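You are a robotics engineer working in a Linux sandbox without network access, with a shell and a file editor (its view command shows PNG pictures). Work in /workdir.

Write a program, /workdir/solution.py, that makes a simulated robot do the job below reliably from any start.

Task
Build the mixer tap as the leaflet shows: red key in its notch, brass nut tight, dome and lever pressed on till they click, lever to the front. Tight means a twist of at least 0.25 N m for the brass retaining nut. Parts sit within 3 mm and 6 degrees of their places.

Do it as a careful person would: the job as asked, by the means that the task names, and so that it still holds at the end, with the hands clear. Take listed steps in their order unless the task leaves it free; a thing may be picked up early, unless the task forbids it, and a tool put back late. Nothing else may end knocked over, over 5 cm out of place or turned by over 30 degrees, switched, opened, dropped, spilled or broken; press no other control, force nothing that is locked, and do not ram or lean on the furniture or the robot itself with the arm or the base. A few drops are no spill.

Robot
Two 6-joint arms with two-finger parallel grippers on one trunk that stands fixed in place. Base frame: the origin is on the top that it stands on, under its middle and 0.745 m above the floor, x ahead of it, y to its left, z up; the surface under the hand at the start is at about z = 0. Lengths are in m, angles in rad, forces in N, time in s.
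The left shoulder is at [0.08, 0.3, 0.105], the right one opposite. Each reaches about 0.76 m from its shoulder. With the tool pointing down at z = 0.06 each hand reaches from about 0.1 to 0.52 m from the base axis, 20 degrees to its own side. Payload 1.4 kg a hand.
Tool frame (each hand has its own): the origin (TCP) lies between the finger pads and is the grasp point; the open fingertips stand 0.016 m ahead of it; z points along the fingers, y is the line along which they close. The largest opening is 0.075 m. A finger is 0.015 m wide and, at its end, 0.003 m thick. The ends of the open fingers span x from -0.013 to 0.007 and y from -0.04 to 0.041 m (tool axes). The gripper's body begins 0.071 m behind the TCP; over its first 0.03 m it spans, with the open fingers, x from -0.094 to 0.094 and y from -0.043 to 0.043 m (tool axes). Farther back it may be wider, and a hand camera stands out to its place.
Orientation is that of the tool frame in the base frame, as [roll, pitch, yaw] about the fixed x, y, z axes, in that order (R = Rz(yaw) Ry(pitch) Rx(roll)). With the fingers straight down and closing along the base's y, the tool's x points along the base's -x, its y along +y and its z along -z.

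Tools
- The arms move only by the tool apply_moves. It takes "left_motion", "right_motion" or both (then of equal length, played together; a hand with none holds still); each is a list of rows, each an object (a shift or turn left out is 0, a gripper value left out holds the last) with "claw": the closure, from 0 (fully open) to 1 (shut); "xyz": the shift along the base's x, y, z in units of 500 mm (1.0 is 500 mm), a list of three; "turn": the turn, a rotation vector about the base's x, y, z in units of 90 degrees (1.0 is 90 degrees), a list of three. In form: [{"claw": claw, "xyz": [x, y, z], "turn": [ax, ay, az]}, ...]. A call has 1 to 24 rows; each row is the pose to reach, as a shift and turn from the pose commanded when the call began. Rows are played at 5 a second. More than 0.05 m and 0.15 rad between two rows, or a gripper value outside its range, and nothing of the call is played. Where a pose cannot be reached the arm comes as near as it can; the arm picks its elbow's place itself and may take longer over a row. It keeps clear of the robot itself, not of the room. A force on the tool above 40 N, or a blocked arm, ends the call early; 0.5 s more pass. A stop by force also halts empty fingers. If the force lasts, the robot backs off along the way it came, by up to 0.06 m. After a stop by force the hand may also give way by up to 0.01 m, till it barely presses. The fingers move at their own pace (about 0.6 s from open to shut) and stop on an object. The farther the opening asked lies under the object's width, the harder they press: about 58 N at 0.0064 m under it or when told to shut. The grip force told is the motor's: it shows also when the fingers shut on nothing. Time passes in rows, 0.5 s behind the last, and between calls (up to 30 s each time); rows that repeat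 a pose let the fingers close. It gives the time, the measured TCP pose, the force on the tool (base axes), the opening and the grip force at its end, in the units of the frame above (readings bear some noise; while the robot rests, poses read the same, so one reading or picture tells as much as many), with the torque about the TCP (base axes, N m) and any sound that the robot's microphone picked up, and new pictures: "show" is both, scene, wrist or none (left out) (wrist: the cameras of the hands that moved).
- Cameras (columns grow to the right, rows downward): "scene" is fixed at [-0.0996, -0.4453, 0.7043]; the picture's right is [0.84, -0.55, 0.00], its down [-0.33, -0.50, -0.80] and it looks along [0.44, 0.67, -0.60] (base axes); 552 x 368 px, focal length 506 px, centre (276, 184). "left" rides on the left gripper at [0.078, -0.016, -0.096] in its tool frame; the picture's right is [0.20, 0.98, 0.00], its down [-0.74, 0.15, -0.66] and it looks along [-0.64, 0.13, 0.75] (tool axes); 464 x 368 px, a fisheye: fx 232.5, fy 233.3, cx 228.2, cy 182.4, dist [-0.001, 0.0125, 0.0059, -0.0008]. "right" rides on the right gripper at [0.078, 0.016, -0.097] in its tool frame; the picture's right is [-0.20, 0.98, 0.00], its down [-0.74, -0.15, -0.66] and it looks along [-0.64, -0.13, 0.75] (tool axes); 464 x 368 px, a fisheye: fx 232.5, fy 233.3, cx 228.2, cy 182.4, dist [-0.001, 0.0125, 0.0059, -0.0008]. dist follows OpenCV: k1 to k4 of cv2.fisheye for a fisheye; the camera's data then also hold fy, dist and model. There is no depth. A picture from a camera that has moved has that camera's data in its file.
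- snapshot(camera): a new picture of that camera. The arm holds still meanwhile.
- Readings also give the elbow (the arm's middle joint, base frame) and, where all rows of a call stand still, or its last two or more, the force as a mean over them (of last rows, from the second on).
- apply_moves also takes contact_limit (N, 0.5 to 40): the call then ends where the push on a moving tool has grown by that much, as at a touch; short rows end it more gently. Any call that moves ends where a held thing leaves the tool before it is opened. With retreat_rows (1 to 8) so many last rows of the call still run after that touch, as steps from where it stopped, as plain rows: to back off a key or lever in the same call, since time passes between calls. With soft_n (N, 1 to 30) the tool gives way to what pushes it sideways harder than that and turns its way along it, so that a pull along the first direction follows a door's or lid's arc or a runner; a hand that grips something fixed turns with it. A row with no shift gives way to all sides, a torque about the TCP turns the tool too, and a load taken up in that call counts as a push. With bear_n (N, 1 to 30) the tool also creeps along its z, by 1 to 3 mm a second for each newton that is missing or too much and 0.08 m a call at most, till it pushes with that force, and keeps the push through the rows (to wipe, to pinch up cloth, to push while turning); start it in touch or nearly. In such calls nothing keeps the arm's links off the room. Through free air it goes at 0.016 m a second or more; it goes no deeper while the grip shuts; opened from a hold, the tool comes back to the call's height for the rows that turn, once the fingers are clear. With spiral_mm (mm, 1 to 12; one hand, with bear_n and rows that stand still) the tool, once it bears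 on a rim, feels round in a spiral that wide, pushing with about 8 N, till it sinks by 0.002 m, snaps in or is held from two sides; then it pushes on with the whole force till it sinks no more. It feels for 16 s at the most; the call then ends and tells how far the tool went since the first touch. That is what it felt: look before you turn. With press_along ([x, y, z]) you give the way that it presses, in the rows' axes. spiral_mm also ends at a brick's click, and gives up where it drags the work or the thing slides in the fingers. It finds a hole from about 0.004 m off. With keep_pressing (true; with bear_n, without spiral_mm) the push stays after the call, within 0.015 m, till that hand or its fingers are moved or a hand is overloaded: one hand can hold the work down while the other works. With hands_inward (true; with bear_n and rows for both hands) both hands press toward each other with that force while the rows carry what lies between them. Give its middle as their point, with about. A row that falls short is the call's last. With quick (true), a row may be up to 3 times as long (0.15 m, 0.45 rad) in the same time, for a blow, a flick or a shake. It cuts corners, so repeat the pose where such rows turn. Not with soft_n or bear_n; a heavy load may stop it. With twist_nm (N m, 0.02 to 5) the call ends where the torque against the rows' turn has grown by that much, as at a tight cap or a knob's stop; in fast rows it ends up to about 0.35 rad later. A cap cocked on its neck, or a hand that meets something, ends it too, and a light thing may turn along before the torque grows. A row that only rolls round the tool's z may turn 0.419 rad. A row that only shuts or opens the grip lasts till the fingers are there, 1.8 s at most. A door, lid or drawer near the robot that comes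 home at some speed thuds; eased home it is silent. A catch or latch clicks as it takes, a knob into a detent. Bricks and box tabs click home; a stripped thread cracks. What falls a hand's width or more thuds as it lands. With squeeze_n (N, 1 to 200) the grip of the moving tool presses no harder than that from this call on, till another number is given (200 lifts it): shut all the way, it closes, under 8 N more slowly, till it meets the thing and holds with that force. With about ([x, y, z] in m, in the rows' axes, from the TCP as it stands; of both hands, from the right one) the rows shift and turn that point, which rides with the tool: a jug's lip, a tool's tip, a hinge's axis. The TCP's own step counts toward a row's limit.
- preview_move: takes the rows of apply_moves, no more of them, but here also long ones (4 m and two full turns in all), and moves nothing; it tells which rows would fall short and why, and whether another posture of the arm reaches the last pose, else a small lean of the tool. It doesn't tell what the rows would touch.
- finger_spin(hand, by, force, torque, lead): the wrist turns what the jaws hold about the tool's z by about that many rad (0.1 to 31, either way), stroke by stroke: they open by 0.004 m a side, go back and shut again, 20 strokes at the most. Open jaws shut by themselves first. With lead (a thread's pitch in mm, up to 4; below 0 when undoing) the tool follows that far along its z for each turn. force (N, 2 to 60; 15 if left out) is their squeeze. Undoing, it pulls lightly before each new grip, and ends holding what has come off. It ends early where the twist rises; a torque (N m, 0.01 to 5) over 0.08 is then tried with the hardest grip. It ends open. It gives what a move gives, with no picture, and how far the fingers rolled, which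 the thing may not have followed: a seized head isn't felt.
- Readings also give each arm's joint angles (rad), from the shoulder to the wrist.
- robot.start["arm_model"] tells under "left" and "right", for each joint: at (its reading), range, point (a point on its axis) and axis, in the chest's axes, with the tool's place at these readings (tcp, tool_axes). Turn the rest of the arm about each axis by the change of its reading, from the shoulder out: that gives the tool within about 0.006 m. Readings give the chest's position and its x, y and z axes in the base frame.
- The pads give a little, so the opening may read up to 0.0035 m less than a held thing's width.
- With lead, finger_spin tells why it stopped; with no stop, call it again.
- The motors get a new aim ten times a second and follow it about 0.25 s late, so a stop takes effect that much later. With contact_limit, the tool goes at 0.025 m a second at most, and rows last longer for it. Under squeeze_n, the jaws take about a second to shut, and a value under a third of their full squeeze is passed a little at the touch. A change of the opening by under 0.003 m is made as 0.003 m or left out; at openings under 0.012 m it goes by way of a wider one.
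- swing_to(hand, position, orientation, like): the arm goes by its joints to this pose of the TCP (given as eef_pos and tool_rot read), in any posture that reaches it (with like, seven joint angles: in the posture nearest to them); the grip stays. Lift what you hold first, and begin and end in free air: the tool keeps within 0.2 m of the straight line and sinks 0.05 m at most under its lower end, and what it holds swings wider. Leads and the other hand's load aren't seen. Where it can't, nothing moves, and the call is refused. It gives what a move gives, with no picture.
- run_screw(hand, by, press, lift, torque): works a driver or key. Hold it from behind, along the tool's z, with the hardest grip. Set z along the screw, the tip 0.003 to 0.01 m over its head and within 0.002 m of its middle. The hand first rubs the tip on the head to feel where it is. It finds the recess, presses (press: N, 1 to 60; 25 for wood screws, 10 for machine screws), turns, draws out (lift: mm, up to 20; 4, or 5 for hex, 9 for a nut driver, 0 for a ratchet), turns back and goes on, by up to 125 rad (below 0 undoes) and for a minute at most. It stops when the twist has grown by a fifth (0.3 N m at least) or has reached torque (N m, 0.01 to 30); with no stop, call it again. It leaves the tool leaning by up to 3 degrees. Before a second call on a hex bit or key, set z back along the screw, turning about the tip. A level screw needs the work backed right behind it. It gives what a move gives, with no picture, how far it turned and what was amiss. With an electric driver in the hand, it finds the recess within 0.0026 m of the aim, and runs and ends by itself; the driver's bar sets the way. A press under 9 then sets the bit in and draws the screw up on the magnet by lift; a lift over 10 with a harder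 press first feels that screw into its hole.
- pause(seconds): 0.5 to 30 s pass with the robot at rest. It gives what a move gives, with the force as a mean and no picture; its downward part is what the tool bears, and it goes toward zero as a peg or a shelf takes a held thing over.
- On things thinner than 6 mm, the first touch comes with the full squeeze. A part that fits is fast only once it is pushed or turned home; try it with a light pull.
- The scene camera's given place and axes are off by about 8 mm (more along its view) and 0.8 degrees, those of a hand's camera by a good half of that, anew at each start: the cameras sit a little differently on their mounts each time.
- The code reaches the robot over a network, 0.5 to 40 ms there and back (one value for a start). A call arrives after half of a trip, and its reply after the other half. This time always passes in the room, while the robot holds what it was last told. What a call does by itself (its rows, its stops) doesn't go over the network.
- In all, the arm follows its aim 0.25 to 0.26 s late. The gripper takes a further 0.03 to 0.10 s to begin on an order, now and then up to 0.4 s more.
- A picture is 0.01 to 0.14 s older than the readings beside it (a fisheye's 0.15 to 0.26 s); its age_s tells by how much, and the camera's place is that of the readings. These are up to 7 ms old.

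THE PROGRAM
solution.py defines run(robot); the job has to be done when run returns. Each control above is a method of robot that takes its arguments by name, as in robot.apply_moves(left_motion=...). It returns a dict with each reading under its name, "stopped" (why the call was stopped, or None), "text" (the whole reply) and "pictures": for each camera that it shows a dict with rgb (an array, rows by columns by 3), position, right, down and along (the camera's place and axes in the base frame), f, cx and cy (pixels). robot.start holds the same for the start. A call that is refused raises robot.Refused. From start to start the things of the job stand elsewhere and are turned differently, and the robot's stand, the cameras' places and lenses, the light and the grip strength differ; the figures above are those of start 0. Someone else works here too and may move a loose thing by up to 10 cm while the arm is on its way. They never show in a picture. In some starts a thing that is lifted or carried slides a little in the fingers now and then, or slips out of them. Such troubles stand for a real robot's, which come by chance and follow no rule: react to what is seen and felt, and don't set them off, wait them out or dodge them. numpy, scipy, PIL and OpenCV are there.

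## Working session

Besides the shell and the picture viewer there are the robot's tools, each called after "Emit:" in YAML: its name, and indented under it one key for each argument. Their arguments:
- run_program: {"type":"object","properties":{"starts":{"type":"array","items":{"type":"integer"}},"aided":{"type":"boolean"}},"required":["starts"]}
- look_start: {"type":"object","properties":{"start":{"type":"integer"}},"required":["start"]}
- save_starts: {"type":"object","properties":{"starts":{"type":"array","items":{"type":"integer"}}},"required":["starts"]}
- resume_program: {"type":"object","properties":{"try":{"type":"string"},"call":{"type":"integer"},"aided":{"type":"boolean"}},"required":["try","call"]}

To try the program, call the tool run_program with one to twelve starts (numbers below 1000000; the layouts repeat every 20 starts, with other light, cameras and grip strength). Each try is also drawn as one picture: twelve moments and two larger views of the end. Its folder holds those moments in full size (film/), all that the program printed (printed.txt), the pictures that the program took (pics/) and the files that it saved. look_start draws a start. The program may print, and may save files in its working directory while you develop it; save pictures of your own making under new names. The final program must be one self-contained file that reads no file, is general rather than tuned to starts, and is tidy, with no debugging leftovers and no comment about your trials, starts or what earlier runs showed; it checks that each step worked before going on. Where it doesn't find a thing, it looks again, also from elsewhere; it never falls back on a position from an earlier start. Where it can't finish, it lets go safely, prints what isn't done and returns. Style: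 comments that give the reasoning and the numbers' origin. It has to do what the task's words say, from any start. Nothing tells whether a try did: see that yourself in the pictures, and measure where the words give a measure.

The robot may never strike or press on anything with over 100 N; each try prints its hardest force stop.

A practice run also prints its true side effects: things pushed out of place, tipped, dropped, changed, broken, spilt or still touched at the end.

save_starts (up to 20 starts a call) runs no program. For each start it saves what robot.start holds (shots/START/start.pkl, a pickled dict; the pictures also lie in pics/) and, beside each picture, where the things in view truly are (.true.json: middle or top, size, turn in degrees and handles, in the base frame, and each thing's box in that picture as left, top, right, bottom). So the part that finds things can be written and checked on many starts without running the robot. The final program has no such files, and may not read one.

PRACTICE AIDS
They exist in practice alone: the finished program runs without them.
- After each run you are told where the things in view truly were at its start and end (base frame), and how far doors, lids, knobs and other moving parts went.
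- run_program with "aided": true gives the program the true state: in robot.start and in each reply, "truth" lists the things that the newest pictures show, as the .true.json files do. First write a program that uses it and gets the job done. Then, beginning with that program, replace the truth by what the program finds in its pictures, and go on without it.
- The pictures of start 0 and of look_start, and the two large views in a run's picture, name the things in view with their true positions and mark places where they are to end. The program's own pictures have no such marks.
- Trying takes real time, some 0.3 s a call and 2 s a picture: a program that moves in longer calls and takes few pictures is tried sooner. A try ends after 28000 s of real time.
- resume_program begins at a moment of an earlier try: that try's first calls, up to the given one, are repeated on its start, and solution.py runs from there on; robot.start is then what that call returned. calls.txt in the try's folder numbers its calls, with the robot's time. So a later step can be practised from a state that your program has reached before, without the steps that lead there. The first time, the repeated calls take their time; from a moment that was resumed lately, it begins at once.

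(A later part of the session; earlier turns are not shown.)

```bash
cd /workdir; cat src/70_plan.py
```

```text
# ---------------------------------------------------------------- choosing grasps

PAD = np.array([3, 0, 9]) * MM      # tool axes; where the pads bear
PAD_OVER_TIP = 8.5 * MM             # over the fingers' lowest corner, at any lean that is used
COMPASS = np.arange(0, 360, 7.5) * DEG
HEADINGS, LEANS = (grid.ravel() for grid in np.meshgrid(COMPASS, np.arange(8, 45, 4) * DEG))
LIFT = 0.05         # the hand comes straight down on a loose part from this height
HOVER = 0.025       # and brings a part to this height over its entry
TUBE_GAPE = 0.055
BRUSHING = -3 * MM  # the balls are thicker than the fingers: a part that lies close by something can still be had

Move = collections.namedtuple("Move", "cost hand grasp place")
NO_MOVE = Move(np.inf, None, None, None)


def fingers_at(height, heading, lean):
    """Tool poses with the pads on the z axis and the fingertips at a height."""
    return shift(z=height + PAD_OVER_TIP) @ leaning(heading, lean) @ shift(*-PAD)


def grasps(part):
    """Tool poses in the part's axes."""
    return fingers_at(part.tip, HEADINGS, LEANS)


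def load_of(part, held):
    """The balls that cover a part, for its pose in the tool's axes."""
    return np.column_stack([carry(held, part.bulk[:, :3]), part.bulk[:, 3]])


def tightness(room, least=2 * MM):
    return np.where(room > least, (5 * MM / np.maximum(room, 2 * MM)) ** 3 + np.maximum(2 * MM - room, 0) / (0.1 * MM), np.inf)


def lean_costs():
    """At a lean of about 16 degrees the wrist is right over the work."""
    return ((LEANS - 16 * DEG) / (16 * DEG)) ** 2


@functools.lru_cache(None)
def own_costs(part):
    """The cost of each grasp wherever the part is."""
    costs = lean_costs()
    if part is CARTRIDGE:
        costs[np.abs(np.sin(2 * HEADINGS)) > 0.01] = np.inf
    if part is LEVER:
        # The blade's direction shows best if it points at the camera, or away from it between the fingers.
        costs += (np.cos(HEADINGS) / np.where(np.sin(HEADINGS) < 0, 0.25, 0.55)) ** 2
    if part.limb:
        for opening in (part.width, (part.width + part.gape) / 2, part.gape):
            balls = hand_balls(opening)
            tools = shift(z=np.linspace(0, LIFT, 6))[:, None] @ grasps(part)
            room = (distance_to(part.limb, carry(tools, balls[:, :3])) - balls[:, 3]).min((0, -1))
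            costs += tightness(room) / 3
    return costs


def strain(hand, *tools):
    """How awkward it is to reach all of these tool poses; infinite out of reach."""
    joints = joints_for(hand.foot, inverse(hand.base) @ np.array(tools)) - hand.offsets
    room = joint_room(joints, STRETCHED).min(0)
    # The farther out the arm is stretched, the less is known of its sag.
    reach = length(tools[0][..., :2, 3] - hand.foot[:2])
    cost = (0.12 / np.maximum(room, 0.01)) ** 2 + (np.maximum(reach - 0.3, 0) / 0.15) ** 2 + (joints[0, ..., 4] / 0.6) ** 2
    # After a setback, another way is worth some effort.
    for failure in hand.failures:
        apart = (tools[0] - failure)[..., :3, :] / np.column_stack([np.full((3, 3), 0.6), (0.05, 0.05, 0.1)])
        cost = cost + 3 * np.exp(-(apart ** 2).sum((-1, -2)))
    return np.where(room > JOINT_MARGIN, cost, np.inf)


def reach_costs(hand, pose, tools, lift, opening, things, least=2 * MM):
    """The cost of coming down along a pose's z to tool poses that are given in its axes."""
    tools = pose @ shift(z=np.linspace(0, lift, 4))[:, None] @ tools
    costs = strain(hand, tools[0], tools[-1])
    within = np.isfinite(costs)
    if within.any():
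        costs[within] += tightness(clearance(things, *arm_balls(hand, hand.joints_to_reach(tools[:, within]), opening)).min(0), least)
    return costs


def part_room(part, poses, things):
    return clearance(things, carry(poses, part.bulk[:, :3]), part.bulk[:, 3])


def lift_for(bench, part):
    """How far a loose part has to go up to be free: farther if it hangs on the tap."""
    pose = bench.loose[part]
    return max(LIFT, (bench.tap[2, 3] + part.entry + HOVER - pose[2, 3]) * bench.over_tap(pose))


def pick_costs(hands, bench, part):
    """For each hand and grasp, the cost of taking a loose part."""
    return own_costs(part) + [reach_costs(hand, bench.loose[part], grasps(part), lift_for(bench, part), part.gape,
                                          bench.things(part), BRUSHING) for hand in hands]


def swivel_room(bench, start, ends):
    """The cost of what the tube comes near to as the spout swivels from one yaw to others."""
    ways = bench.tap @ shift(z=SPOUT.seat) @ turn(2, np.linspace(start, ends, 20))
    return tightness(part_room(SPOUT, ways, bench.fixtures()).min(0) / 4)


def fitting_costs(hand, bench, part, tools):
    """For grasps that go round the compass, the cost of putting the part on the tap, and the part's yaw there."""
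    costs = reach_costs(hand, bench.tap @ shift(z=part.seat), tools, part.entry - part.seat + HOVER, part.gape, bench.things(part))
    yaws = wrap(COMPASS)
    # The spout can go on askew and be swivelled to the front then.
    extra = 1.5 + np.abs(yaws) + swivel_room(bench, 0, yaws) if part is SPOUT else np.full(len(yaws), np.inf if part.keyed else 0)
    extra[0] = 0
    table = np.array([np.roll(costs.reshape(-1, len(yaws)), -k, 1).ravel() + more for k, more in enumerate(extra)])
    return table.min(0), yaws[table.argmin(0)]


@functools.lru_cache(None)
def tube_grasps():
    """Tool poses in the spout's axes that take its tube from above, and what each costs."""
    tools, costs = [], []
    along = np.abs(np.sin(HEADINGS)) > np.cos(16 * DEG)
    for out, roll in itertools.product((0.095, 0.125, 0.15), np.arange(-30, 31, 15) * DEG):
        tools.append(shift(0, -out, 0.0178 + 0.414 * out) @ turn(1, roll) @ fingers_at(-0.014, HEADINGS[along], LEANS[along]))
        costs.append(lean_costs()[along] + (np.cos(HEADINGS[along]) / 0.25) ** 2 + (roll / 0.35) ** 2 + (0.15 - out) / 0.04)
    return np.vstack(tools), np.concatenate(costs)


def swivel_costs(hand, bench, yaws):
    """For each grasp of the tube, the cost of leading it through these yaws."""
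    tools, costs = tube_grasps()
    return costs + np.max([reach_costs(hand, bench.tap @ shift(z=SPOUT.seat) @ turn(2, yaw), tools, LIFT, TUBE_GAPE,
                                       bench.things(SPOUT)) for yaw in yaws], 0)


def spare_places(bench, part):
    """Poses on level ground, clear of all else, at which a part can wait."""
    spots = level_grid(np.array([0.31, 0, 0]), (5, 14), 0.03).reshape(-1, 3)
    poses = (pose_of(spots)[:, None] @ turn(2, COMPASS[::4]) @ part.stances[0]).reshape(-1, 4, 4)
    under = carry(poses, part.bulk[:, :3])[:, :, None] + (part.bulk[:, 3, None, None] + 0.012) * BALL
    floors = bench.floor_at(under[..., :2]).reshape(len(poses), -1)
    poses = (shift(z=floors[:, 0]) @ poses)[np.ptp(floors, axis=1) == 0]
    standing = [(ROOM[1:], shift()), (RESTS + LEAFLET, bench.board), (bench.tap_shape(part)[1:], bench.tap)] + bench.others(part)
    # A part that has been dropped may have to be taken from any side.
    fallen = [(other.shape, pose) for other, pose in bench.loose.items() if other in bench.dropped - {part}]
    return poses[(part_room(part, poses, standing) > 0.015) & (part_room(part, poses, fallen) > 0.07)]


def best_few(hands, tools, costs):
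    """For each hand that has any: its cheapest grasps and their costs."""
    picked = [(hand, np.argsort(own)[:min(40, np.isfinite(own).sum())], own) for hand, own in zip(hands, costs)]
    return [(hand, tools[some], own[some]) for hand, some, own in picked if len(some)]


def relay(hands, bench, part, carriers, limit=np.inf, lift=LIFT):
    """The best move of a part to a spare place from which it can go on to the tap, if one costs less than a limit.

    carriers lists hands with the grasps that they may bring it with, and their costs so far.
    """
    things, places, gape = bench.things(part), spare_places(bench, part), max(part.width, part.waist_width) + GAPE
    takers = best_few(hands, grasps(part), [own_costs(part) + fitting_costs(hand, bench, part, grasps(part))[0] for hand in hands])
    if not (carriers and takers):
        return NO_MOVE
    # Reach alone bounds a place's cost from below; clearance is checked for the best only.
    bounds = sum(np.min([(costs + strain(hand, places[:, None] @ tools)).min(1) for hand, tools, costs in leg], 0)
                 for leg in (carriers, takers))
    best = NO_MOVE
    for index in np.argsort(bounds)[:60]:
        if bounds[index] >= min(best.cost - 0.3, limit):
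            break
        there, onward = ([costs + reach_costs(hand, places[index], tools, lift, gape, things) for hand, tools, costs in leg]
                         for leg in (carriers, takers))
        for (hand, tools, _), costs in zip(carriers, there):
            total = costs.min() + np.concatenate(onward).min()
            if total < min(best.cost, limit):
                best = Move(total, hand, tools[costs.argmin()], places[index])
    return best


def resting_place(hands, bench, part, hand, grasp, lift=LIFT):
    """The best move of a part that a hand has with this grasp to a spare place."""
    return relay(hands, bench, part, [(hand, grasp[None], np.zeros(1))], lift=lift)


def plan(hands, bench, part, detour):
    """The best next move of a loose part: onto the tap, or to a place on its way.

    A stop on the way lets the other hand take over, or the same hand take it
    from another side. It costs detour more, for each pick is a risk.
    """
    tools, picks = grasps(part), pick_costs(hands, bench, part)
    costs = picks + [fitting_costs(hand, bench, part, tools)[0] for hand in hands]
    side, k = np.unravel_index(costs.argmin(), costs.shape)
    if costs.min() > detour + picks.min():
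        move = relay(hands, bench, part, best_few(hands, tools, picks), costs.min() - detour)
        if move.hand is not None:
            return move
    if not np.isfinite(costs.min()):
        raise Setback("no hand can bring the %s to the tap" % part.name)
    return Move(costs.min(), hands[side], tools[k], None)
```

```bash
cd /workdir; cat src/90_job.py
```

```text
# ---------------------------------------------------------------- the job

PITCH = 1.5 * MM    # of the nut's thread, which takes four turns
THREAD_START = -4 * MM
TIGHT = 0.55        # N m as read: the 0.25 asked for, the wrist's friction, and a margin
SWIVELS = np.array([90, 50, 25]) * DEG
STRAIGHT = 1.8 * DEG    # at the spout's middle that is 2.5 mm


class Job:
    """The steps of the leaflet, each checked before the next."""

    def __init__(self, robot):
        self.rig, self.bench, self.grip = Rig(robot), Bench(), None
        self.done = []          # the parts that are home and fast
        self.stuck = None       # a part that would not go home, and has to come off again
        self.turned = 0.0       # how far the nut has gone along its thread
        self.retrying = False   # whether the step at hand has had a setback

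    # ------------------------------------------------------------ finding things

    def begin(self):
        """Look round, learn the arms' and cameras' errors from these pictures, and find everything."""
        rig = self.rig
        views = survey(rig, rig.hands, UNKNOWN)
        views += [rig.view_of(hand, rig.robot.start) for hand in rig.hands]
        for hand in rig.hands:
            hand.find_mount([view for view in views if view.hand is hand])
        calibrate(rig.hands, views)
        self.locate(views)
        self.bench.first_views, self.bench.first_places = views, self.bench.others(None)

    def free_hands(self):
        return [hand for hand in self.rig.hands if self.grip is None or self.grip.hand is not hand]

    def obstacles(self):
        """What a free hand has to keep clear of."""
        if self.bench.tap is None:
            return UNKNOWN
        return self.bench.things() + ([] if self.grip is None else [(self.grip.part.shape, self.grip.pose())])

    def look_at(self, point, views, closely=False):
        """Add a picture of a point from a new side to the views. False if there is none to be had."""
        things, within = (self.obstacles(), 0.25) if closely else (self.obstacles() + UNKNOWN, 0.42)
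        view = look_from_elsewhere(self.rig, self.free_hands(), point, views, things, within)
        views += [view] * (view is not None)
        return view is not None

    def locate(self, views):
        """Find the board, the tap and every part that is not done with."""
        bench = self.bench
        self.locate_tap(views)
        # One hand's camera does not show the whole board.
        parts = [part for part in PARTS if part not in self.done and self.grip is None]
        last = {part: bench.forget(part) for part in parts}
        try:
            # What is plainly still in its place comes first, so that nothing else is taken for it.
            unmoved = [part for part in parts if last[part] is not None and Search(bench, views, part).verify(last[part])[0] > PLAIN]
            for part in sorted(parts, key=lambda part: part not in unmoved):
                bench.lost.add(part)
                self.find(part, views, last[part])
        finally:
            # The hands keep clear of where a lost part was last, but do not reach for it there.
            bench.loose.update({part: last[part] for part in parts
                                if last[part] is not None and part not in bench.loose and part not in bench.fitted})
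        # Which way up a dropped part lies shows only from close by.
        for part in parts:
            if part in bench.dropped - bench.lost and part in bench.loose:
                pose = bench.loose[part]
                for _ in range(3):
                    self.look_at((pose @ part.middle)[:3, 3], views, closely=True)
                self.find(part, views, pose if bench.over_tap(pose) else None)

    def locate_tap(self, views):
        bench = self.bench
        best = (None, 0.0) if bench.tap is None else fit_tap(bench, views, bench.tap)
        for _ in range(4):
            if best[1] < PLAIN:
                # Only a clearly better fit shows that the slab has moved.
                found = find_tap(bench, views)
                best = found if found[1] > best[1] + 0.03 else best
            trace("tap", best[0] is not None and gap(np.eye(4), best[0]), best[1])
            point = np.array([0.33, 0, RIM_Z]) if best[0] is None else best[0][:3, 3]
            if best[1] > PLAIN or not self.look_at(point - 0.05 * UP, views):
                break
        if best[1] < SEEN:
            raise Setback("the tap is nowhere to be seen")
        if self.grip is None:
            bench.board = find_plate(views, BOARD[0], BOARD_Z, np.arange(-10, 10.1, 0.5) * DEG)
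        bench.tap = best[0]

    def find(self, part, views, last):
        """Search for a part. Where the views leave a doubt about it, or about the cartridge's key, more are taken."""
        for looks_left in range(4, -1, -1):
            support, pose = Search(self.bench, views, part).best(last)
            red = 1.0
            if part is CARTRIDGE and support > SEEN:
                red, pose = key_direction(views, pose)
                # A fallen one may lie on its key, which does not matter till it stands again.
                red += lean_of(pose) > FALLEN
            trace("find " + part.name, gap(np.eye(4), pose), support, red)
            # Without a lead, any place within reach is worth a look.
            point = (pose @ part.middle)[:3, 3] if support > SEEN else self.rig.rng.uniform((0.2, -0.45, 0), (0.45, 0.45, 0))
            if support > PLAIN and red > 0.35 or not looks_left or not self.look_at(point, views):
                break
        if support > SEEN and red > 0.1:
            self.bench.note(part, pose)
            self.bench.lost.discard(part)

    # ------------------------------------------------------------ measuring from close by

    def see_loose(self, part, views, doubt):
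        bench, guess, pivot = self.bench, self.bench.loose[part], shift()
        tilt = 1.5 * DEG * (part in (SPOUT, CARTRIDGE) or lean_of(guess) > DEG)
        doubts = [doubt, doubt, 0.7 * doubt, tilt, tilt, 2.5 * DEG * part.keyed]
        if part in bench.dropped and lean_of(guess) > DEG:
            doubts, pivot = part.tumbled_doubt(doubt, 3 * DEG), part.middle
        pose, support = fit_shape(views, part.gauge, guess, doubts, [(bench.tap_shape(part), bench.tap)], pivot=pivot)
        trace("see " + part.name, gap(guess, pose), support)
        if support < SEEN:
            raise Setback("the %s is not where it was" % part.name)
        bench.loose[part] = pose

    def see_tap(self, view, doubt, hiding=(), but=None):
        bench = self.bench
        pose, support = fit_shape([view], bench.tap_shape(but), bench.tap, [doubt] * 3 + [0.3 * DEG, 0.3 * DEG, 0.5 * DEG], hiding)
        trace("see tap", gap(bench.tap, pose), support)
        # Chrome parts on it hardly show, so less will do once it has been found anew.
        if support < (SEEN if self.retrying else PLAIN):
            raise Setback("the tap is not where it was")
        bench.tap = pose

    def see_on_tap(self, part, view, guess, tilt):
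        """A part's pose on the tap near a guess, and how much of it shows there."""
        bench = self.bench
        pose, support = fit_shape([view], part.gauge, bench.tap @ guess, [0.5 * MM, 0.5 * MM, 3 * MM, tilt, tilt, 5 * DEG * part.keyed],
                                  [(bench.tap_shape(part), bench.tap)])
        own = inverse(bench.tap) @ pose
        # A fit far below the seat has taken other things' edges for the part's.
        return own, support * (own[2, 3] > part.seat - 7 * MM)

    def inspect(self, part, hand):
        """Measure how a part sits on the tap, from a hand that is over it. Returns its height there."""
        bench, view = self.bench, self.rig.look(hand)
        expected = bench.fitted[part]
        self.see_tap(view, 2 * MM, [(part.shape, bench.tap @ expected)], but=part)
        pose, support = self.see_on_tap(part, view, expected, 0.7 * DEG)
        # Round parts have edges in common at any height, so every other height is tried as well.
        heights = np.arange(part.seat, part.entry + 3 * MM, 6 * MM) - expected[2, 3]
        other = max((self.see_on_tap(part, view, shift(z=height) @ expected, 2.5 * DEG) for height in heights), key=support_of)
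        trace("on tap " + part.name, gap(np.eye(4), pose), support, gap(np.eye(4), other[0]), other[1])
        if other[1] > support + 0.08 and abs(other[0][2, 3] - pose[2, 3]) > 2 * MM:
            pose, support = other
        if support > SEEN:
            bench.note(part, bench.tap @ pose)
        if support < SEEN or part not in bench.fitted:
            raise Setback("the %s does not sit as it should" % part.name)
        return pose[2, 3]

    # ------------------------------------------------------------ carrying

    def go_to(self, hand, tool):
        """Take a hand and its load to a pose, with the other hand out of the way."""
        retire(self.rig, self.rig.other(hand), self.obstacles())
        load = None if self.grip is None else load_of(self.grip.part, self.grip.held)
        self.rig.travel(hand, hand.joints_to_reach(tool), self.bench.things(), load)

    def check_grip(self, view, goal, lift):
        """Look at the part in the hand. If it has slipped, the hand must still be able to lower it to its goal."""
        grip = self.grip
        if grip.see(view) and np.isinf(reach_costs(grip.hand, goal, inverse(grip.held)[None], lift, grip.width + GAPE,
                                                   self.bench.things(grip.part))[0]):
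            raise Setback("the %s has slipped too far in the fingers" % grip.part.name)

    def close_on(self, grip):
        """Bring the open jaws down on a loose part, as it shows on the way, and shut them. Returns its pose."""
        rig, loose, hand, part = self.rig, self.bench.loose, grip.hand, grip.part
        views = []
        for doubt, height in ((4 * MM, 0.4 * LIFT), (2 * MM, 0), (1.5 * MM, 0)):
            views.append(rig.look(hand))
            self.see_loose(part, views[-2:], doubt)
            rig.settle(hand, grip.raised(loose[part], height), within=1.2 * MM)
        grip.origin = rig.tool(hand)
        grip.held = inverse(grip.origin) @ loose[part]
        self.shut_on(hand, part, grip.width)
        grip.square()
        self.grip = grip
        return loose.pop(part)

    def shut_on(self, hand, part, width, squeeze=200):
        """Shut the jaws on a part. If they meet something else, it may be anywhere."""
        opening = self.rig.jaws(hand, 0, squeeze)
        if not self.rig.holds(hand, width):
            self.bench.dropped.add(part)
            raise Setback("the jaws shut to %.0f mm on the %s" % (opening / MM, part.name))

    def take(self, part, move, by_waist=False):
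        rig, bench, hand = self.rig, self.bench, move.hand
        grip, lift = Grip(rig, hand, part, inverse(move.grasp), by_waist), lift_for(bench, part)
        if by_waist:
            bench.dropped.add(part)
        rig.jaws(hand, grip.width + GAPE)
        self.go_to(hand, grip.raised(bench.loose[part], LIFT))
        pose = self.close_on(grip)
        if not by_waist:
            bench.dropped.discard(part)
        rig.glide(hand, grip.raised(pose, lift), step=0.008 if bench.over_tap(pose) else 0.025)
        grip.see(rig.look(hand))

    def hand_over(self, replans=2):
        """Hold a part out by its waist for the other hand to take, unless this hand can as well stand it upright."""
        rig, bench, first = self.rig, self.bench, self.grip
        part = first.part
        alone, move = (way(rig.hands, bench, part, first.hand, inverse(first.held)) for way in (resting_place, meeting))
        trace("meet", move.cost, alone.cost)
        if alone.cost <= move.cost:
            return
        self.go_to(first.hand, first.tool_for(move.place))
        if first.see(rig.look(first.hand)) and np.isinf(sharing_costs(part, inverse(first.held), move.grasp[None])[0]):
            raise Setback("the %s has slipped too far in the fingers" % part.name)
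        second = Grip(rig, move.hand, part, inverse(move.grasp))
        ready = second.raised(first.pose(), LIFT)
        rig.jaws(second.hand, part.gape)
        rig.travel(second.hand, second.hand.joints_to_reach(ready), self.obstacles())
        pose, roll = first.see_from_afar(rig.look(second.hand))
        if replans and abs(roll) > 10 * DEG:
            return self.hand_over(replans - 1)
        bench.loose[part] = pose
        try:
            self.close_on(second)
        finally:
            # Whichever hand is not to keep it opens and backs off.
            bench.loose.pop(part, None)
            empty, back = (second, ready) if self.grip is first else (first, rig.tool(first.hand) @ shift(z=-LIFT))
            rig.jaws(empty.hand, empty.width + GAPE)
            rig.glide(empty.hand, back, step=0.012)
            rig.travel(empty.hand, postures(empty.hand)[0], self.obstacles())
        second.see(rig.look(second.hand))

    def let_go(self, rise_by):
        """Open the jaws and draw the hand straight off."""
        grip, self.grip = self.grip, None
        self.rig.jaws(grip.hand, grip.width + GAPE)
        rise(self.rig, grip.hand, rise_by)

    def set_down(self, later=None):
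        """Put the part in the hand on the spare place that suits its next move, on the bench as it will be later.

        One that has pivoted too far for any place is tipped back on the floor. A
        fallen one that the hand cannot stand upright goes back to where it lay.
        """
        rig, bench, grip = self.rig, self.bench, self.grip
        for held, lift in grip.ways_down():
            place = resting_place(rig.hands, later or bench, grip.part, grip.hand, inverse(held), lift).place
            if place is not None:
                break
        if grip.by_waist and (place is None or not grip.known):
            self.go_to(grip.hand, shift(z=LIFT) @ grip.origin)
            rig.glide(grip.hand, shift(z=2 * MM) @ grip.origin, step=0.008)
            bench.loose[grip.part] = grip.pose()
        elif place is None:
            raise Setback("there is no place to put the %s down" % grip.part.name)
        else:
            self.go_to(grip.hand, place @ shift(z=lift) @ inverse(held))
            if held is grip.held:
                if grip.known:
                    self.check_grip(rig.look(grip.hand), place, LIFT)
                rig.settle(grip.hand, grip.raised(place, 0.01), within=1.5 * MM)
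            else:
                trace("tip back", gap(grip.held, held), lift)
                rig.glide(grip.hand, place @ shift(z=0.01) @ inverse(held), step=0.006)
                grip.held, grip.known = held, False
            grip.lower(place, -0.012)
            rig.ease(grip.hand)
            bench.loose[grip.part] = grip.centred(place)
        if not grip.known:
            bench.dropped.add(grip.part)
        self.let_go(LIFT)

    def put_on(self, yaw):
        """Bring the part in the hand over the tap, slide it on and press it."""
< truncated lines 284-357 >
... angle_now():
            now = inverse(bench.tap) @ rig.tool(hand)
            return wrap(first - span / 2 - np.arctan2(-now[0, 1], now[1, 1])) + span / 2

        def swing(angle, lift=0.0, **options):
            angles = np.linspace(angle_now(), angle, int(abs(angle - angle_now()) / 0.13) + 2)[1:]
            return rig.follow(hand, tool(angles, lift), **options)

        def grip_at(angle):
            rig.jaws(hand, NUT.gape)
            swing(angle)
            rig.settle(hand, tool(angle), within=1.5 * MM)
            # With this squeeze the pads slip at about 0.6 N m, which spares the thread.
            self.shut_on(hand, NUT, NUT.width, squeeze=45)

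        def tighten():
            """Twist harder and harder. True once the nut stands up to it."""
            start, felt = angle_now(), [0.0]
            while len(felt) < 14 and angle_now() - start < 25 * DEG and felt[-1] < TIGHT:
                rig.bear(hand, tool(angle_now() + DEG), bench.tap[:3, 3], torque=-min(0.15 * len(felt), TIGHT) * UP)
                rig.move(hand, [{}] * 3)
                felt.append(rig.torque(hand)[2])
            trace("twist", np.round(felt, 2), np.degrees(angle_now() - start))
            self.turned += angle_now() - start
            rig.ease(hand)
            return np.sort(felt)[-2:].mean() > TIGHT - 0.1 or max(felt) >= TIGHT

        rig.jaws(hand, NUT.gape)
        self.go_to(hand, tool(span / 2, 0.04))
        for doubt, lift in ((3 * MM, 0.015), (1.5 * MM, 0)):
            self.see_tap(rig.look(hand), doubt)
            rig.settle(hand, tool(span / 2, lift), within=1.5 * MM)
        tight, most = False, self.turned + 6 * 2 * np.pi
        while not tight and self.turned < most:
            grip_at(0)
            try:
                free = swing(span, -MM, twist_nm=0.3)
            finally:
                self.turned += angle_now()
            trace("stroke", np.degrees(self.turned), rig.force(hand), rig.torque(hand))
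            if not free or self.turned > 4.3 * 2 * np.pi:
                grip_at(span / 3)
                tight = tighten()
        # Tight long before the thread's end means that it is cocked: back it off again.
        cocked = tight and self.turned < 3 * 2 * np.pi
        while cocked and self.turned > -span / 2:
            grip_at(span)
            swing(0)
            self.turned -= span
        rig.jaws(hand, NUT.gape)
        swing(span / 2)
        rise(rig, hand, 0.04)
        if cocked or not tight:
            self.turned, self.stuck = 0.0, NUT
            raise Setback("the nut binds on its thread" if cocked else "the nut turns without getting tight")
        bench.fitted[NUT] = seat_of(NUT)
        if self.inspect(NUT, hand) > NUT.seat + 3 * MM:
            raise Setback("the nut is tight, but not down")

    def swivel(self, goal=0.0, within=0.6 * STRAIGHT):
        """Measure the spout's yaw from above its tube, and lead it round to the goal unless it is within so much of it."""
        rig, bench = self.rig, self.bench
        for _ in range(6):
            yaw = yaw_of(bench.fitted[SPOUT])
            # Shorter ways cost more, but may be easier to reach.
            ends = yaw + np.clip(wrap(goal - yaw), -SWIVELS, SWIVELS)
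            hand, way, k = self.best_reach(lambda hand: [
                swivel_costs(hand, bench, np.linspace(yaw, end, 4)) + 4 * abs(wrap(goal - end)) for end in ends])
            end = ends[way]

            def tool(angle, lift=0.0):
                return bench.tap @ shift(z=SPOUT.seat + lift) @ turn(2, angle) @ tube_grasps()[0][k]

            rig.jaws(hand, TUBE_GAPE)
            self.go_to(hand, tool(yaw, LIFT))
            yaw = self.spout_yaw(hand)
            if abs(wrap(goal - yaw)) > within:
                rig.glide(hand, tool(yaw, LIFT / 2))
                rig.settle(hand, tool(yaw), within=2 * MM)
                # A light grip centres the tube and lets it slide.
                rig.jaws(hand, 0, squeeze=8)
                rig.follow(hand, tool(yaw + np.linspace(0, wrap(end - yaw), int(abs(wrap(end - yaw)) / 0.06) + 2)[1:]))
                rig.settle(hand, tool(end), within=MM)
                bench.fitted[SPOUT] = seat_of(SPOUT, end)
                rig.jaws(hand, TUBE_GAPE)
                rise(rig, hand, LIFT)
                yaw = self.spout_yaw(hand)
            if abs(wrap(goal - yaw)) <= max(within, STRAIGHT):
                return
        raise Setback("the spout does not stay where it is turned to")

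    def spout_yaw(self, hand):
        """Measure the fitted spout's yaw; it may have swung far from where it was."""
        bench, view = self.bench, self.rig.look(hand)
        self.see_tap(view, 2 * MM, [(SPOUT.shape, bench.tap @ bench.fitted[SPOUT])], but=SPOUT)
        pose, support = fit_spout(bench, [view])
        trace("spout yaw", np.degrees(yaw_of(pose)), support)
        if support < SEEN:
            raise Setback("the spout does not show where it was")
        bench.fitted[SPOUT] = pose
        return yaw_of(pose)

    # ------------------------------------------------------------ the leaflet's steps

    def move_aside(self, part, later):
        """Take a loose part to a spare place on the bench as it will be later, if a hand can."""
        hands = self.rig.hands
        move = relay(hands, later, part, best_few(hands, grasps(part), pick_costs(hands, self.bench, part)))
        trace("plan", part.name, "aside", move.cost)
        if move.hand is not None:
            self.take(part, move)
            self.set_down(later)

    def make_room(self):
        """Move aside the parts that could hardly be taken once the spout's tube hangs over them."""
        hands, bench = self.rig.hands, self.bench
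        later = bench.with_spout(0.0)
        if self.grip is not None:
            self.set_down(later)
        for part in PARTS[1:]:
            if part not in bench.lost and pick_costs(hands, later, part).min() > pick_costs(hands, bench, part).min() + 4:
                self.move_aside(part, later)

    def clear_way_to(self, part):
        """Swivel the spout or move a neighbour aside, if a part that is wanted has got too close to it."""
        hands, bench = self.rig.hands, self.bench
        if part is not SPOUT:
            now, turns = yaw_of(bench.fitted[SPOUT]), np.array([0, -40, 40, -80, 80]) * DEG
            costs = [access_cost(hands, bench.with_spout(now + angle), part) for angle in turns]
            best = np.argmin(costs + (turns != 0) * (8 + np.abs(turns) + swivel_room(bench, now, now + turns)))
            if best:
                self.swivel(now + turns[best])
        # Moving a neighbour is worth it if that saves the cost of its pick, and 12 more for the risk.
        limit = access_cost(hands, bench, part) - 12
        costs = {other: access_cost(hands, bench.without(other), part) + pick_costs(hands, bench, other).min()
                 for other, pose in bench.loose.items() if limit > 0 and other not in bench.lost | {part} and lean_of(pose) < FALLEN}
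        if costs and min(costs.values()) < limit:
            self.move_aside(min(costs, key=costs.get), bench)

    def pick_up(self, part, detour):
        """Take a loose part. True if that is with the grasp that is to put it on the tap."""
        hands, bench = self.rig.hands, self.bench
        if part in bench.lost:
            raise Setback("the %s cannot be made out" % part.name)
        self.clear_way_to(part)
        fallen = has_fallen(hands, bench, part)
        move = plan_rescue(hands, bench, part) if fallen else plan(hands, bench, part, detour)
        trace("plan", part.name, move.hand.side, move.cost, np.degrees(np.arccos(-move.grasp[2, 2])), move.place is None, fallen)
        self.take(part, move, by_waist=fallen)
        return move.place is None

    def fetch(self, part):
        """Get a part into a hand that can put it on the tap. Returns its yaw there."""
        bench = self.bench
        if self.grip is not None and self.grip.part is not part:
            self.set_down()
        for detour in (4, 8, 30, 30, 30):
            direct = self.grip is not None or self.pick_up(part, detour)
            # After two setbacks with one grip, a fresh one is taken.
            sound = self.grip.known and self.grip.setbacks < 2
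            if sound and self.grip.by_waist:
                mark("waist", self)
                self.hand_over()
            elif sound and direct and part not in bench.dropped:
                costs, yaws = fitting_costs(self.grip.hand, bench, part, turn(2, COMPASS) @ inverse(self.grip.held))
                if np.isfinite(costs[0]):
                    return yaws[0]
            self.set_down()
            if part in bench.dropped:
                self.look_again()
        raise Setback("no hand can bring the %s to the tap" % part.name)

    def spare_snaps(self):
        """Snaps heard beyond one each for dome and lever once these are done: negative if one has popped loose."""
        return self.rig.snaps - len({DOME, LEVER}.intersection(self.done))

    def keep_snapped(self):
        """Press the uppermost part again if a knock has popped it loose."""
        if self.spare_snaps() < 0:
            self.press_from_above(self.done[-1])
        if self.spare_snaps() < 0:
            raise Setback("the dome or the lever has popped loose")

    def make_fast(self, part):
        """Get a part that is on the tap home. The spout's own weight does that."""
        if part is NUT:
            return self.screw_down()
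        if part is CARTRIDGE:
            home = part.seat + 2.5 * MM
            fast = self.bench.fitted[part][2, 3] < home or self.press_from_above(part) < home
        elif part is not SPOUT and self.spare_snaps() < 1:
            self.press_from_above(part)
            fast = self.spare_snaps() > 0
        else:
            fast = True
        if not fast:
            self.stuck = part
            raise Setback("the %s does not go home" % part.name)

    def fit(self, part):
        """Get a part from where it is onto its seat, and make it fast."""
        bench = self.bench
        if part in self.done:
            return
        if self.stuck is part and part in bench.fitted:
            bench.loose[part] = bench.forget(part)
        if part not in bench.fitted:
            yaw = self.fetch(part)
            self.stuck = None
            mark("taken", self, yaw)
            self.put_on(yaw)
        self.make_fast(part)
        self.book(part)

    def book(self, part):
        """Count a part as done."""
        if part is not SPOUT:
            self.bench.forget(part)
            self.bench.fitted[part] = seat_of(part)
        self.done.append(part)
        self.grip = self.stuck = None

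    def turn_to_front(self, last):
        """Point the spout to the front as far as is due after the last part that was fitted."""
        # Swivelling under the dome can pop that loose. So the spout is set true
        # before the dome goes on, and at the end only if it has been moved since.
        if last is NUT or last is SPOUT and abs(yaw_of(self.bench.fitted[SPOUT])) > 3 * DEG:
            self.swivel()
        elif last is LEVER:
            self.swivel(within=STRAIGHT)

    def stand_clear(self):
        for hand in self.free_hands():
            retire(self.rig, hand, self.obstacles())

    # ------------------------------------------------------------ after a setback

    def draw_back(self):
        """Take the load off the arms and raise them, with the part if a hand still has it."""
        rig, bench, grip = self.rig, self.bench, self.grip
        on_tap = set(bench.fitted) | ({grip.part} if grip is not None and bench.over_tap(grip.pose()) else set())
        pressed = on_tap.intersection((DOME, LEVER)).difference(self.done)
        # Whatever went wrong after its click, that part is home.
        if pressed and self.spare_snaps() > 0:
            self.book(pressed.pop())
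        elif grip is not None and not grip.holds():
            # It is looked for first on the tap if it was over that, else where it was taken from.
            fall = max(grip.height(bench.tap) - grip.part.entry, 0)
            bench.loose[grip.part] = shift(z=-fall) @ grip.pose() if grip.part in on_tap else grip.origin @ grip.held
            bench.dropped.add(grip.part)
            self.grip = None
        for hand in rig.hands:
            hand.failures.append(rig.tool(hand))
            rig.ease(hand)
            if hand not in self.free_hands():
                above = bench.tap[2, 3] + grip.part.entry + HOVER - grip.pose()[2, 3]
                grip.setbacks += 1
                rise(rig, hand, max(above, 0.005), step=0.006)
            elif rig.tool(hand)[2, 3] < 0.215:
                if rig.opening(hand) > 5 * MM:
                    rig.jaws(hand, rig.opening(hand) + 0.015)
                rise(rig, hand, 0.215 - rig.tool(hand)[2, 3])

    def look_again(self):
        """Find everything anew that is not in a hand."""
        rig, bench = self.rig, self.bench
        if bench.tap is None:
            return self.begin()
        views = [] if self.grip is None else [rig.look(self.grip.hand)]
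        views += survey(rig, self.free_hands(), self.obstacles() + UNKNOWN)
        self.locate(views)
        mark("located", self)
        if SPOUT in self.done:
            pose, support = fit_spout(bench, best_views(views, bench.tap[:3, 3])[:3])
            if support > SEEN:
                bench.fitted[SPOUT] = pose

    def insist(self, step, *what):
        """Do a step, and after a setback look again and try anew."""
        for tries_left in range(TRIES - 1, -1, -1):
            self.retrying = tries_left < TRIES - 1
            try:
                if self.retrying:
                    self.draw_back()
                    self.look_again()
                return step(*what)
            except MISHAPS as why:
                print("Setback: %s" % why)
                trace("setback", why)
                if not tries_left:
                    raise

    def give_up(self):
        """Put down what is held and take the hands away, as far as that can be done."""
        for step in (self.draw_back, lambda: self.grip and self.set_down(), self.stand_clear):
            try:
                step()
            except MISHAPS as why:
                print("While giving up: %s" % why)


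TRIES = 8


def run(robot):
    job = Job(robot)
    try:
        job.insist(lambda: job.bench.tap is not None or job.begin())
        job.insist(job.make_room)
        for part in PARTS:
            job.insist(job.fit, part)
            mark("fitted", job, part)
            job.insist(job.turn_to_front, part)
            job.insist(job.keep_snapped)
        job.insist(job.stand_clear)
        print("The tap is built.")
    except MISHAPS as why:
        job.give_up()
        print("Not done: %s (%s)." % (", ".join(part.name for part in PARTS if part not in job.done) or "the last checks", why))
```

```bash
cd /workdir; cat src/75_rescue.py src/80_steps.py
```

```text
# ---------------------------------------------------------------- parts that have fallen over
# One hand takes such a part as it lies. If it cannot stand it upright itself, it holds
# it out, and the other hand takes it over the right way up.

HANDING = 3         # the cost of the second hand's pick, and of its way to a spare place


def balls_at(tools, opening):
    """Centres of the balls that cover a hand at tool poses, and their radii."""
    balls = hand_balls(opening)
    return carry(tools, balls[:, :3]), balls[:, 3]


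@functools.lru_cache(None)
def waist_grasps(part):
    """Tool poses in a part's axes that take its waist from any side, with all else of it clear."""
    headings, leans = (grid.ravel() for grid in np.meshgrid(COMPASS[::2], np.arange(-175, 180, 10) * DEG))
    tools = part.waist @ leaning(headings, leans) @ shift(*-PAD)
    room = np.min([clearance([(part.shape, shift())], *balls_at(tools @ shift(z=-back), part.waist_width + more))
                   for back, more in ((0, 0.6 * GAPE), (0, GAPE), (0.015, GAPE), (0.03, GAPE))], 0)
    return tools[room > 2 * MM]


def sharing_costs(part, first, tools):
    """The cost of usual grasps while the other hand holds the waist; first is that hand's pose in the part's axes."""
    # The second hand comes down with open jaws and shuts; then the first opens and backs off.
    stages = [(0, 0, lift, GAPE) for lift in (0.03, 0.015, 0)] + [(back, GAPE, 0, 0) for back in (0, 0.015, 0.03)]
    room = np.inf
    for back, more, lift, gape in stages:
        own, own_radii = balls_at(first @ shift(z=-back), part.waist_width + more)
        other, radii = balls_at(shift(z=lift) @ tools, part.width + gape)
        room = np.minimum(room, (length(other[:, :, None] - own) - radii[:, None] - own_radii).min((1, 2)))
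    return tightness(room / 2)


def meeting(hands, bench, part, giver, first):
    """Where a hand with this grasp best holds a part out, and how the other takes it: a Move."""
    taker, costs = hands[giver is hands[0]], own_costs(part) + sharing_costs(part, first, grasps(part))
    rng = np.random.default_rng(0)
    poses = pose_of(rng.uniform((0.22, -0.12, 0.2), (0.4, 0.12, 0.34), (6000, 3)), Rotation.random(6000, rng).as_matrix())
    giving = strain(giver, poses @ first, poses @ first @ shift(z=-LIFT))
    poses, giving = poses[np.isfinite(giving)], giving[np.isfinite(giving)]
    for _, tools, costs in best_few([taker], grasps(part), [costs]):
        total = giving[:, None] + costs + strain(taker, poses[:, None] @ tools, poses[:, None] @ shift(z=LIFT) @ tools)
        for i, k in zip(*np.unravel_index(np.argsort(total, None)[:300], total.shape)):
            arms = [arm_balls(giver, giver.joints_to_reach(poses[i] @ first), part.waist_width, load_of(part, inverse(first))),
                    arm_balls(taker, taker.joints_to_reach(poses[i] @ tools[k]), part.gape)]
            if np.isfinite(total[i, k]) and min(clearance(bench.things(part), *arm) for arm in arms) > 0.025:
                return Move(total[i, k] + HANDING, taker, tools[k], poses[i])
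    return NO_MOVE


def waist_costs(hands, bench, part):
    """For each hand and waist grasp, the cost of taking a loose part as it lies."""
    level = pose_of(bench.loose[part][:3, 3])
    tools = inverse(level) @ bench.loose[part] @ waist_grasps(part)
    # The camera sees best at the usual lean, and the jaws should close level.
    awkward = (length(tools[:, 2, :3] - leaning(0, 16 * DEG)[2, :3]) / 0.3) ** 2
    return awkward + [reach_costs(hand, level, tools, lift_for(bench, part), part.waist_width + GAPE, bench.things(), BRUSHING)
                      for hand in hands]


def has_fallen(hands, bench, part):
    return lean_of(bench.loose[part]) > FALLEN or np.isinf(pick_costs(hands, bench, part).min())


def access_cost(hands, bench, part):
    """The least cost of getting hold of a loose part in any way."""
    return 10 + waist_costs(hands, bench, part).min() if has_fallen(hands, bench, part) else pick_costs(hands, bench, part).min()


def plan_rescue(hands, bench, part):
    """The best way to take a fallen part such that it can be stood upright, or be taken over by the other hand."""
    picks = [Move(cost, hand, tool, None) for hand, tools, costs in best_few(hands, waist_grasps(part), waist_costs(hands, bench, part))
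             for tool, cost in zip(tools, costs)]
    best = NO_MOVE
    for pick in sorted(picks, key=lambda pick: pick.cost):
        if pick.cost < best.cost - 4:
            total = pick.cost + min(way(hands, bench, part, pick.hand, pick.grasp).cost for way in (resting_place, meeting))
            best = pick._replace(cost=total) if total < best.cost else best
    if best.hand is None:
        raise Setback("no hand can get at the %s where it lies" % part.name)
    return best


# ---------------------------------------------------------------- a part in the hand

STEP = 3 * MM       # of a descent; two steps that make no way load the soft arm with about 3 N


class Grip:
    """A part in a hand, by its usual place or by its waist; held is its pose in the tool's axes."""

    def __init__(self, rig, hand, part, held, by_waist=False):
        self.rig, self.hand, self.part, self.held, self.by_waist = rig, hand, part, held, by_waist
        self.axis, self.width = (part.waist, part.waist_width) if by_waist else (shift(), part.width)
        self.known = True       # whether the last look bore out that pose
        self.setbacks = 0
        self.origin = None      # the tool's pose when the jaws shut

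    def pose(self):
        return self.rig.tool(self.hand) @ self.held

    def height(self, base):
        return (inverse(base) @ self.pose())[2, 3]

    def tool_for(self, pose):
        return pose @ inverse(self.held)

    def raised(self, pose, height):
        """The tool's pose at a height over its grip on the part in this pose."""
        return self.tool_for(shift(z=height) @ pose if self.by_waist else pose @ shift(z=height))

    def holds(self):
        return self.rig.holds(self.hand, self.width)

    def heading(self):
        """The way the fingers point about the axis of the place that they hold."""
        own = self.held @ self.axis
        return np.arctan2(-own[1, 0], own[1, 1])

    def square(self):
        """Allow for the jaws, which centre and square the part as they shut."""
        own = self.held @ self.axis
        self.held = moved(own, np.r_[0, -own[1, 3], 0, np.cross(own[:3, 2], unit(own[:3, 2] * [1, 0, 1]))]) @ inverse(self.axis)
        if self.part is CARTRIDGE and not self.by_waist:
            self.held = self.held @ turn(2, wrap(4 * self.heading()) / 4)

    def see(self, view, hiding=()):
        """Measure how the part lies in the fingers. True if it has slid or pivoted markedly since the last look."""
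        part, before = self.part, self.held
        if not self.holds():
            raise Setback("the %s is not between the fingers" % part.name)
        # The pads fix it across the jaws. It can slide between them, and pivot about the line through them.
        # Only the spout is heavy enough to turn in other ways, and long enough for one view to show that.
        pivot = self.axis @ shift(z=carry(inverse(before @ self.axis), PAD)[2]) @ turn(2, self.heading())
        slide, roll, spin = {SPOUT: (1.5, 1, 2), LEVER: (2, 0.4, 0.4)}.get(part, (1.5, 0.3, 0))
        doubt = [slide * MM, 0.3 * MM, slide * MM, roll * DEG, 5 * DEG, spin * DEG * (1 + self.by_waist)]

        def fit(guess, shape=part.shape):
            return fit_shape([view], shape, guess, doubt, hiding, lambda view: view.tool, pivot)

        held, support = fit(before)
        if support < 0.5:
            # Among so many guesses one fits by chance, so it must fit clearly better to be believed.
            slipped = max(map(fit, self.slips()), key=support_of)
            held, support = slipped if slipped[1] > max(support + 0.12, PLAIN + 0.03) else (held, support)
        if part.gauge is not part.shape:
            stayed, shifted = fit(before, part.gauge), fit(held, part.gauge)
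            held = shifted[0] if shifted[1] > stayed[1] + 0.04 else stayed[0]
        trace("held", gap(before @ pivot, held @ pivot), support)
        self.known = support > SEEN
        if not self.known:
            raise Setback("the %s has slipped in the fingers" % part.name)
        self.held, change = held, gap(before @ pivot, held @ pivot)
        return length(change[:3]) > 3 * MM or length(change[3:]) > 3.5 * DEG

    def pivoted(self, angles):
        return shift(*PAD) @ turn(1, angles) @ shift(*-PAD) @ self.held

    def slips(self):
        """Poses that the part may have slipped to: pivoted about the pads, and lower."""
        lower = pose_of(np.outer([0, -7 * MM], self.rig.tool(self.hand)[2, :3]))
        return (lower @ self.pivoted(np.arange(-40, 41, 10) * DEG)[:, None]).reshape(-1, 4, 4)

    def see_from_afar(self, view):
        """The part's pose as the other hand's camera shows it, and how far it has rolled about its waist.

        The hand's own camera looks along the spout's tube, and cannot tell that.
        """
        part, axis = self.part, self.pose() @ self.axis
        if not part.limb:
            return self.pose(), 0.0

        def fit(slide, roll):
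            guess = axis @ shift(z=slide) @ turn(2, roll) @ inverse(self.axis)
            return fit_shape([view], part.gauge, guess, part.tumbled_doubt(6 * MM, 5 * DEG), pivot=part.middle)

        stayed = fit(0.0, 0.0)
        rolled = max((fit(slide, roll * DEG) for slide in (-0.01, 0, 0.01) for roll in range(-36, 37, 12)), key=support_of)
        pose = rolled[0] if rolled[1] > max(stayed[1] + 0.08, PLAIN) else stayed[0]
        roll = yaw_of(inverse(axis) @ pose @ self.axis)
        trace("afar", gap(axis, pose @ self.axis), stayed[1], rolled[1], np.degrees(roll))
        self.held = self.held @ self.axis @ turn(2, roll) @ inverse(self.axis)
        return pose, roll

    def ways_down(self):
        """Poses in the hand that the part may have once it stands, and from what height to lower it for each.

        The first is the present one. For the others the floor has to tip it back, more and more, to the usual lean.
        """
        lean = np.arctan2(-self.held[0, 2], -self.held[2, 2])
        yield self.held, LIFT
        for held in self.pivoted(np.linspace(0, 16 * DEG - lean, 1 if self.by_waist else 5)[1:]):
            yield held, LIFT / 2 - carry(self.part.stances[0] @ inverse(held) @ self.held, self.part.skin)[:, 2].min()

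    def lower(self, base, until):
        """Go down a pose's z axis to a height. False if the part comes to rest before."""
        stalls = 0
        while self.height(base) > until:
            before = self.height(base)
            self.rig.glide(self.hand, self.tool_for(base @ shift(z=before - STEP)))
            stalls = stalls + 1 if before - self.height(base) < STEP / 4 else 0
            trace("lower", gap(np.eye(4), inverse(base) @ self.pose()), self.rig.force(self.hand))
            if stalls == 2:
                return False
        return True

    def centred(self, base, play=0.0):
        """The base, shifted sideways till it lies within some play of the part."""
        off = (inverse(base) @ self.pose())[:2, 3]
        return base @ shift(*off * max(0, 1 - play / (length(off) + 1e-9)))

    def feel_about(self, base):
        """Dab the part on the edge that it hangs on, at the likeliest spots first. True when it drops in.

        Sliding it would not do: the arm is too soft to overcome the friction.
        """
        ledge, lag = self.height(base), np.zeros(2)
        spots = np.stack(np.meshgrid(*[np.arange(-5, 5.1, 0.25) * MM] * 2), -1).reshape(-1, 2)
        # The camera judges worst along its line of sight.
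        chance = np.exp(-0.5 * ((spots @ turn(2, self.heading())[:2, :2] / [2 * MM, 1.2 * MM]) ** 2).sum(1))
        for _ in range(25):
            here = (inverse(base) @ self.pose())[:3, 3]
            chance *= 1 - 0.7 * np.exp(-0.5 * (length(spots - here[:2]) / (0.7 * MM)) ** 2)
            spot = np.r_[spots[chance.argmax()], here[2]]
            # The lift also takes up what the command lies below the part.
            way = np.array([here, spot, spot, spot, spot]) + np.outer([3, 3, 3, 1.2, 0], STEP * UP)
            self.rig.follow(self.hand, self.tool_for(base @ pose_of(way)))
            trace("dab", gap(np.eye(4), inverse(base) @ self.pose()), self.rig.force(self.hand), spot[:2] / MM)
            if self.height(base) < ledge - 2 * MM:
                return True
            # If it is held from the side, more dabs would only wind the arm up like a spring.
            lag += spot[:2] - (inverse(base) @ self.pose())[:2, 3]
            if length(lag) > 15 * MM:
                break
        return False

    def slide_in(self, base, tap):
        """Lower the part till it is past every edge of the tap; returns where its way turned out to be."""
        for _ in range(7):
            if self.lower(base, self.part.snug):
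                return base
            if self.see(self.rig.look(self.hand), [tap]):
                raise Setback("the %s has slipped in the fingers on its way down" % self.part.name)
            if not self.feel_about(base):
                break
            base = self.centred(base)
        raise Setback("the %s hangs on an edge, %.0f mm over its seat"
                      % (self.part.name, (self.height(base) - self.part.seat) / MM))

    def press(self, base, most):
        """Push with a growing force till the part clicks, or goes no farther under the most force (N)."""
        rig, snaps, force, stalls, step = self.rig, self.rig.snaps, 0.0, 0, MM
        # The pads slide at about 25 N, so the hand may go on when the part does not.
        while stalls < 3 and rig.snaps <= snaps and self.height(base) > self.part.seat - 5 * MM:
            before = self.height(base)
            goal = self.centred(base, MM) @ shift(z=before - step)
            # At about 30 N the command is so far ahead that the robot takes the arm for blocked.
            free = rig.bear(self.hand, self.tool_for(goal), self.pose()[:3, 3], force=-force * base[:3, 2])
            trace("press", gap(np.eye(4), inverse(base) @ self.pose()), rig.force(self.hand), force)
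            if not free:
                break
            if rig.force(self.hand) @ base[:3, 2] >= most or force >= most:
                stalls, step = stalls + (before - self.height(base) < MM), 0
            elif before - self.height(base) < MM:
                force, step = force + 2.5, MM
            else:
                step = 2 * MM
        rig.ease(self.hand)
```

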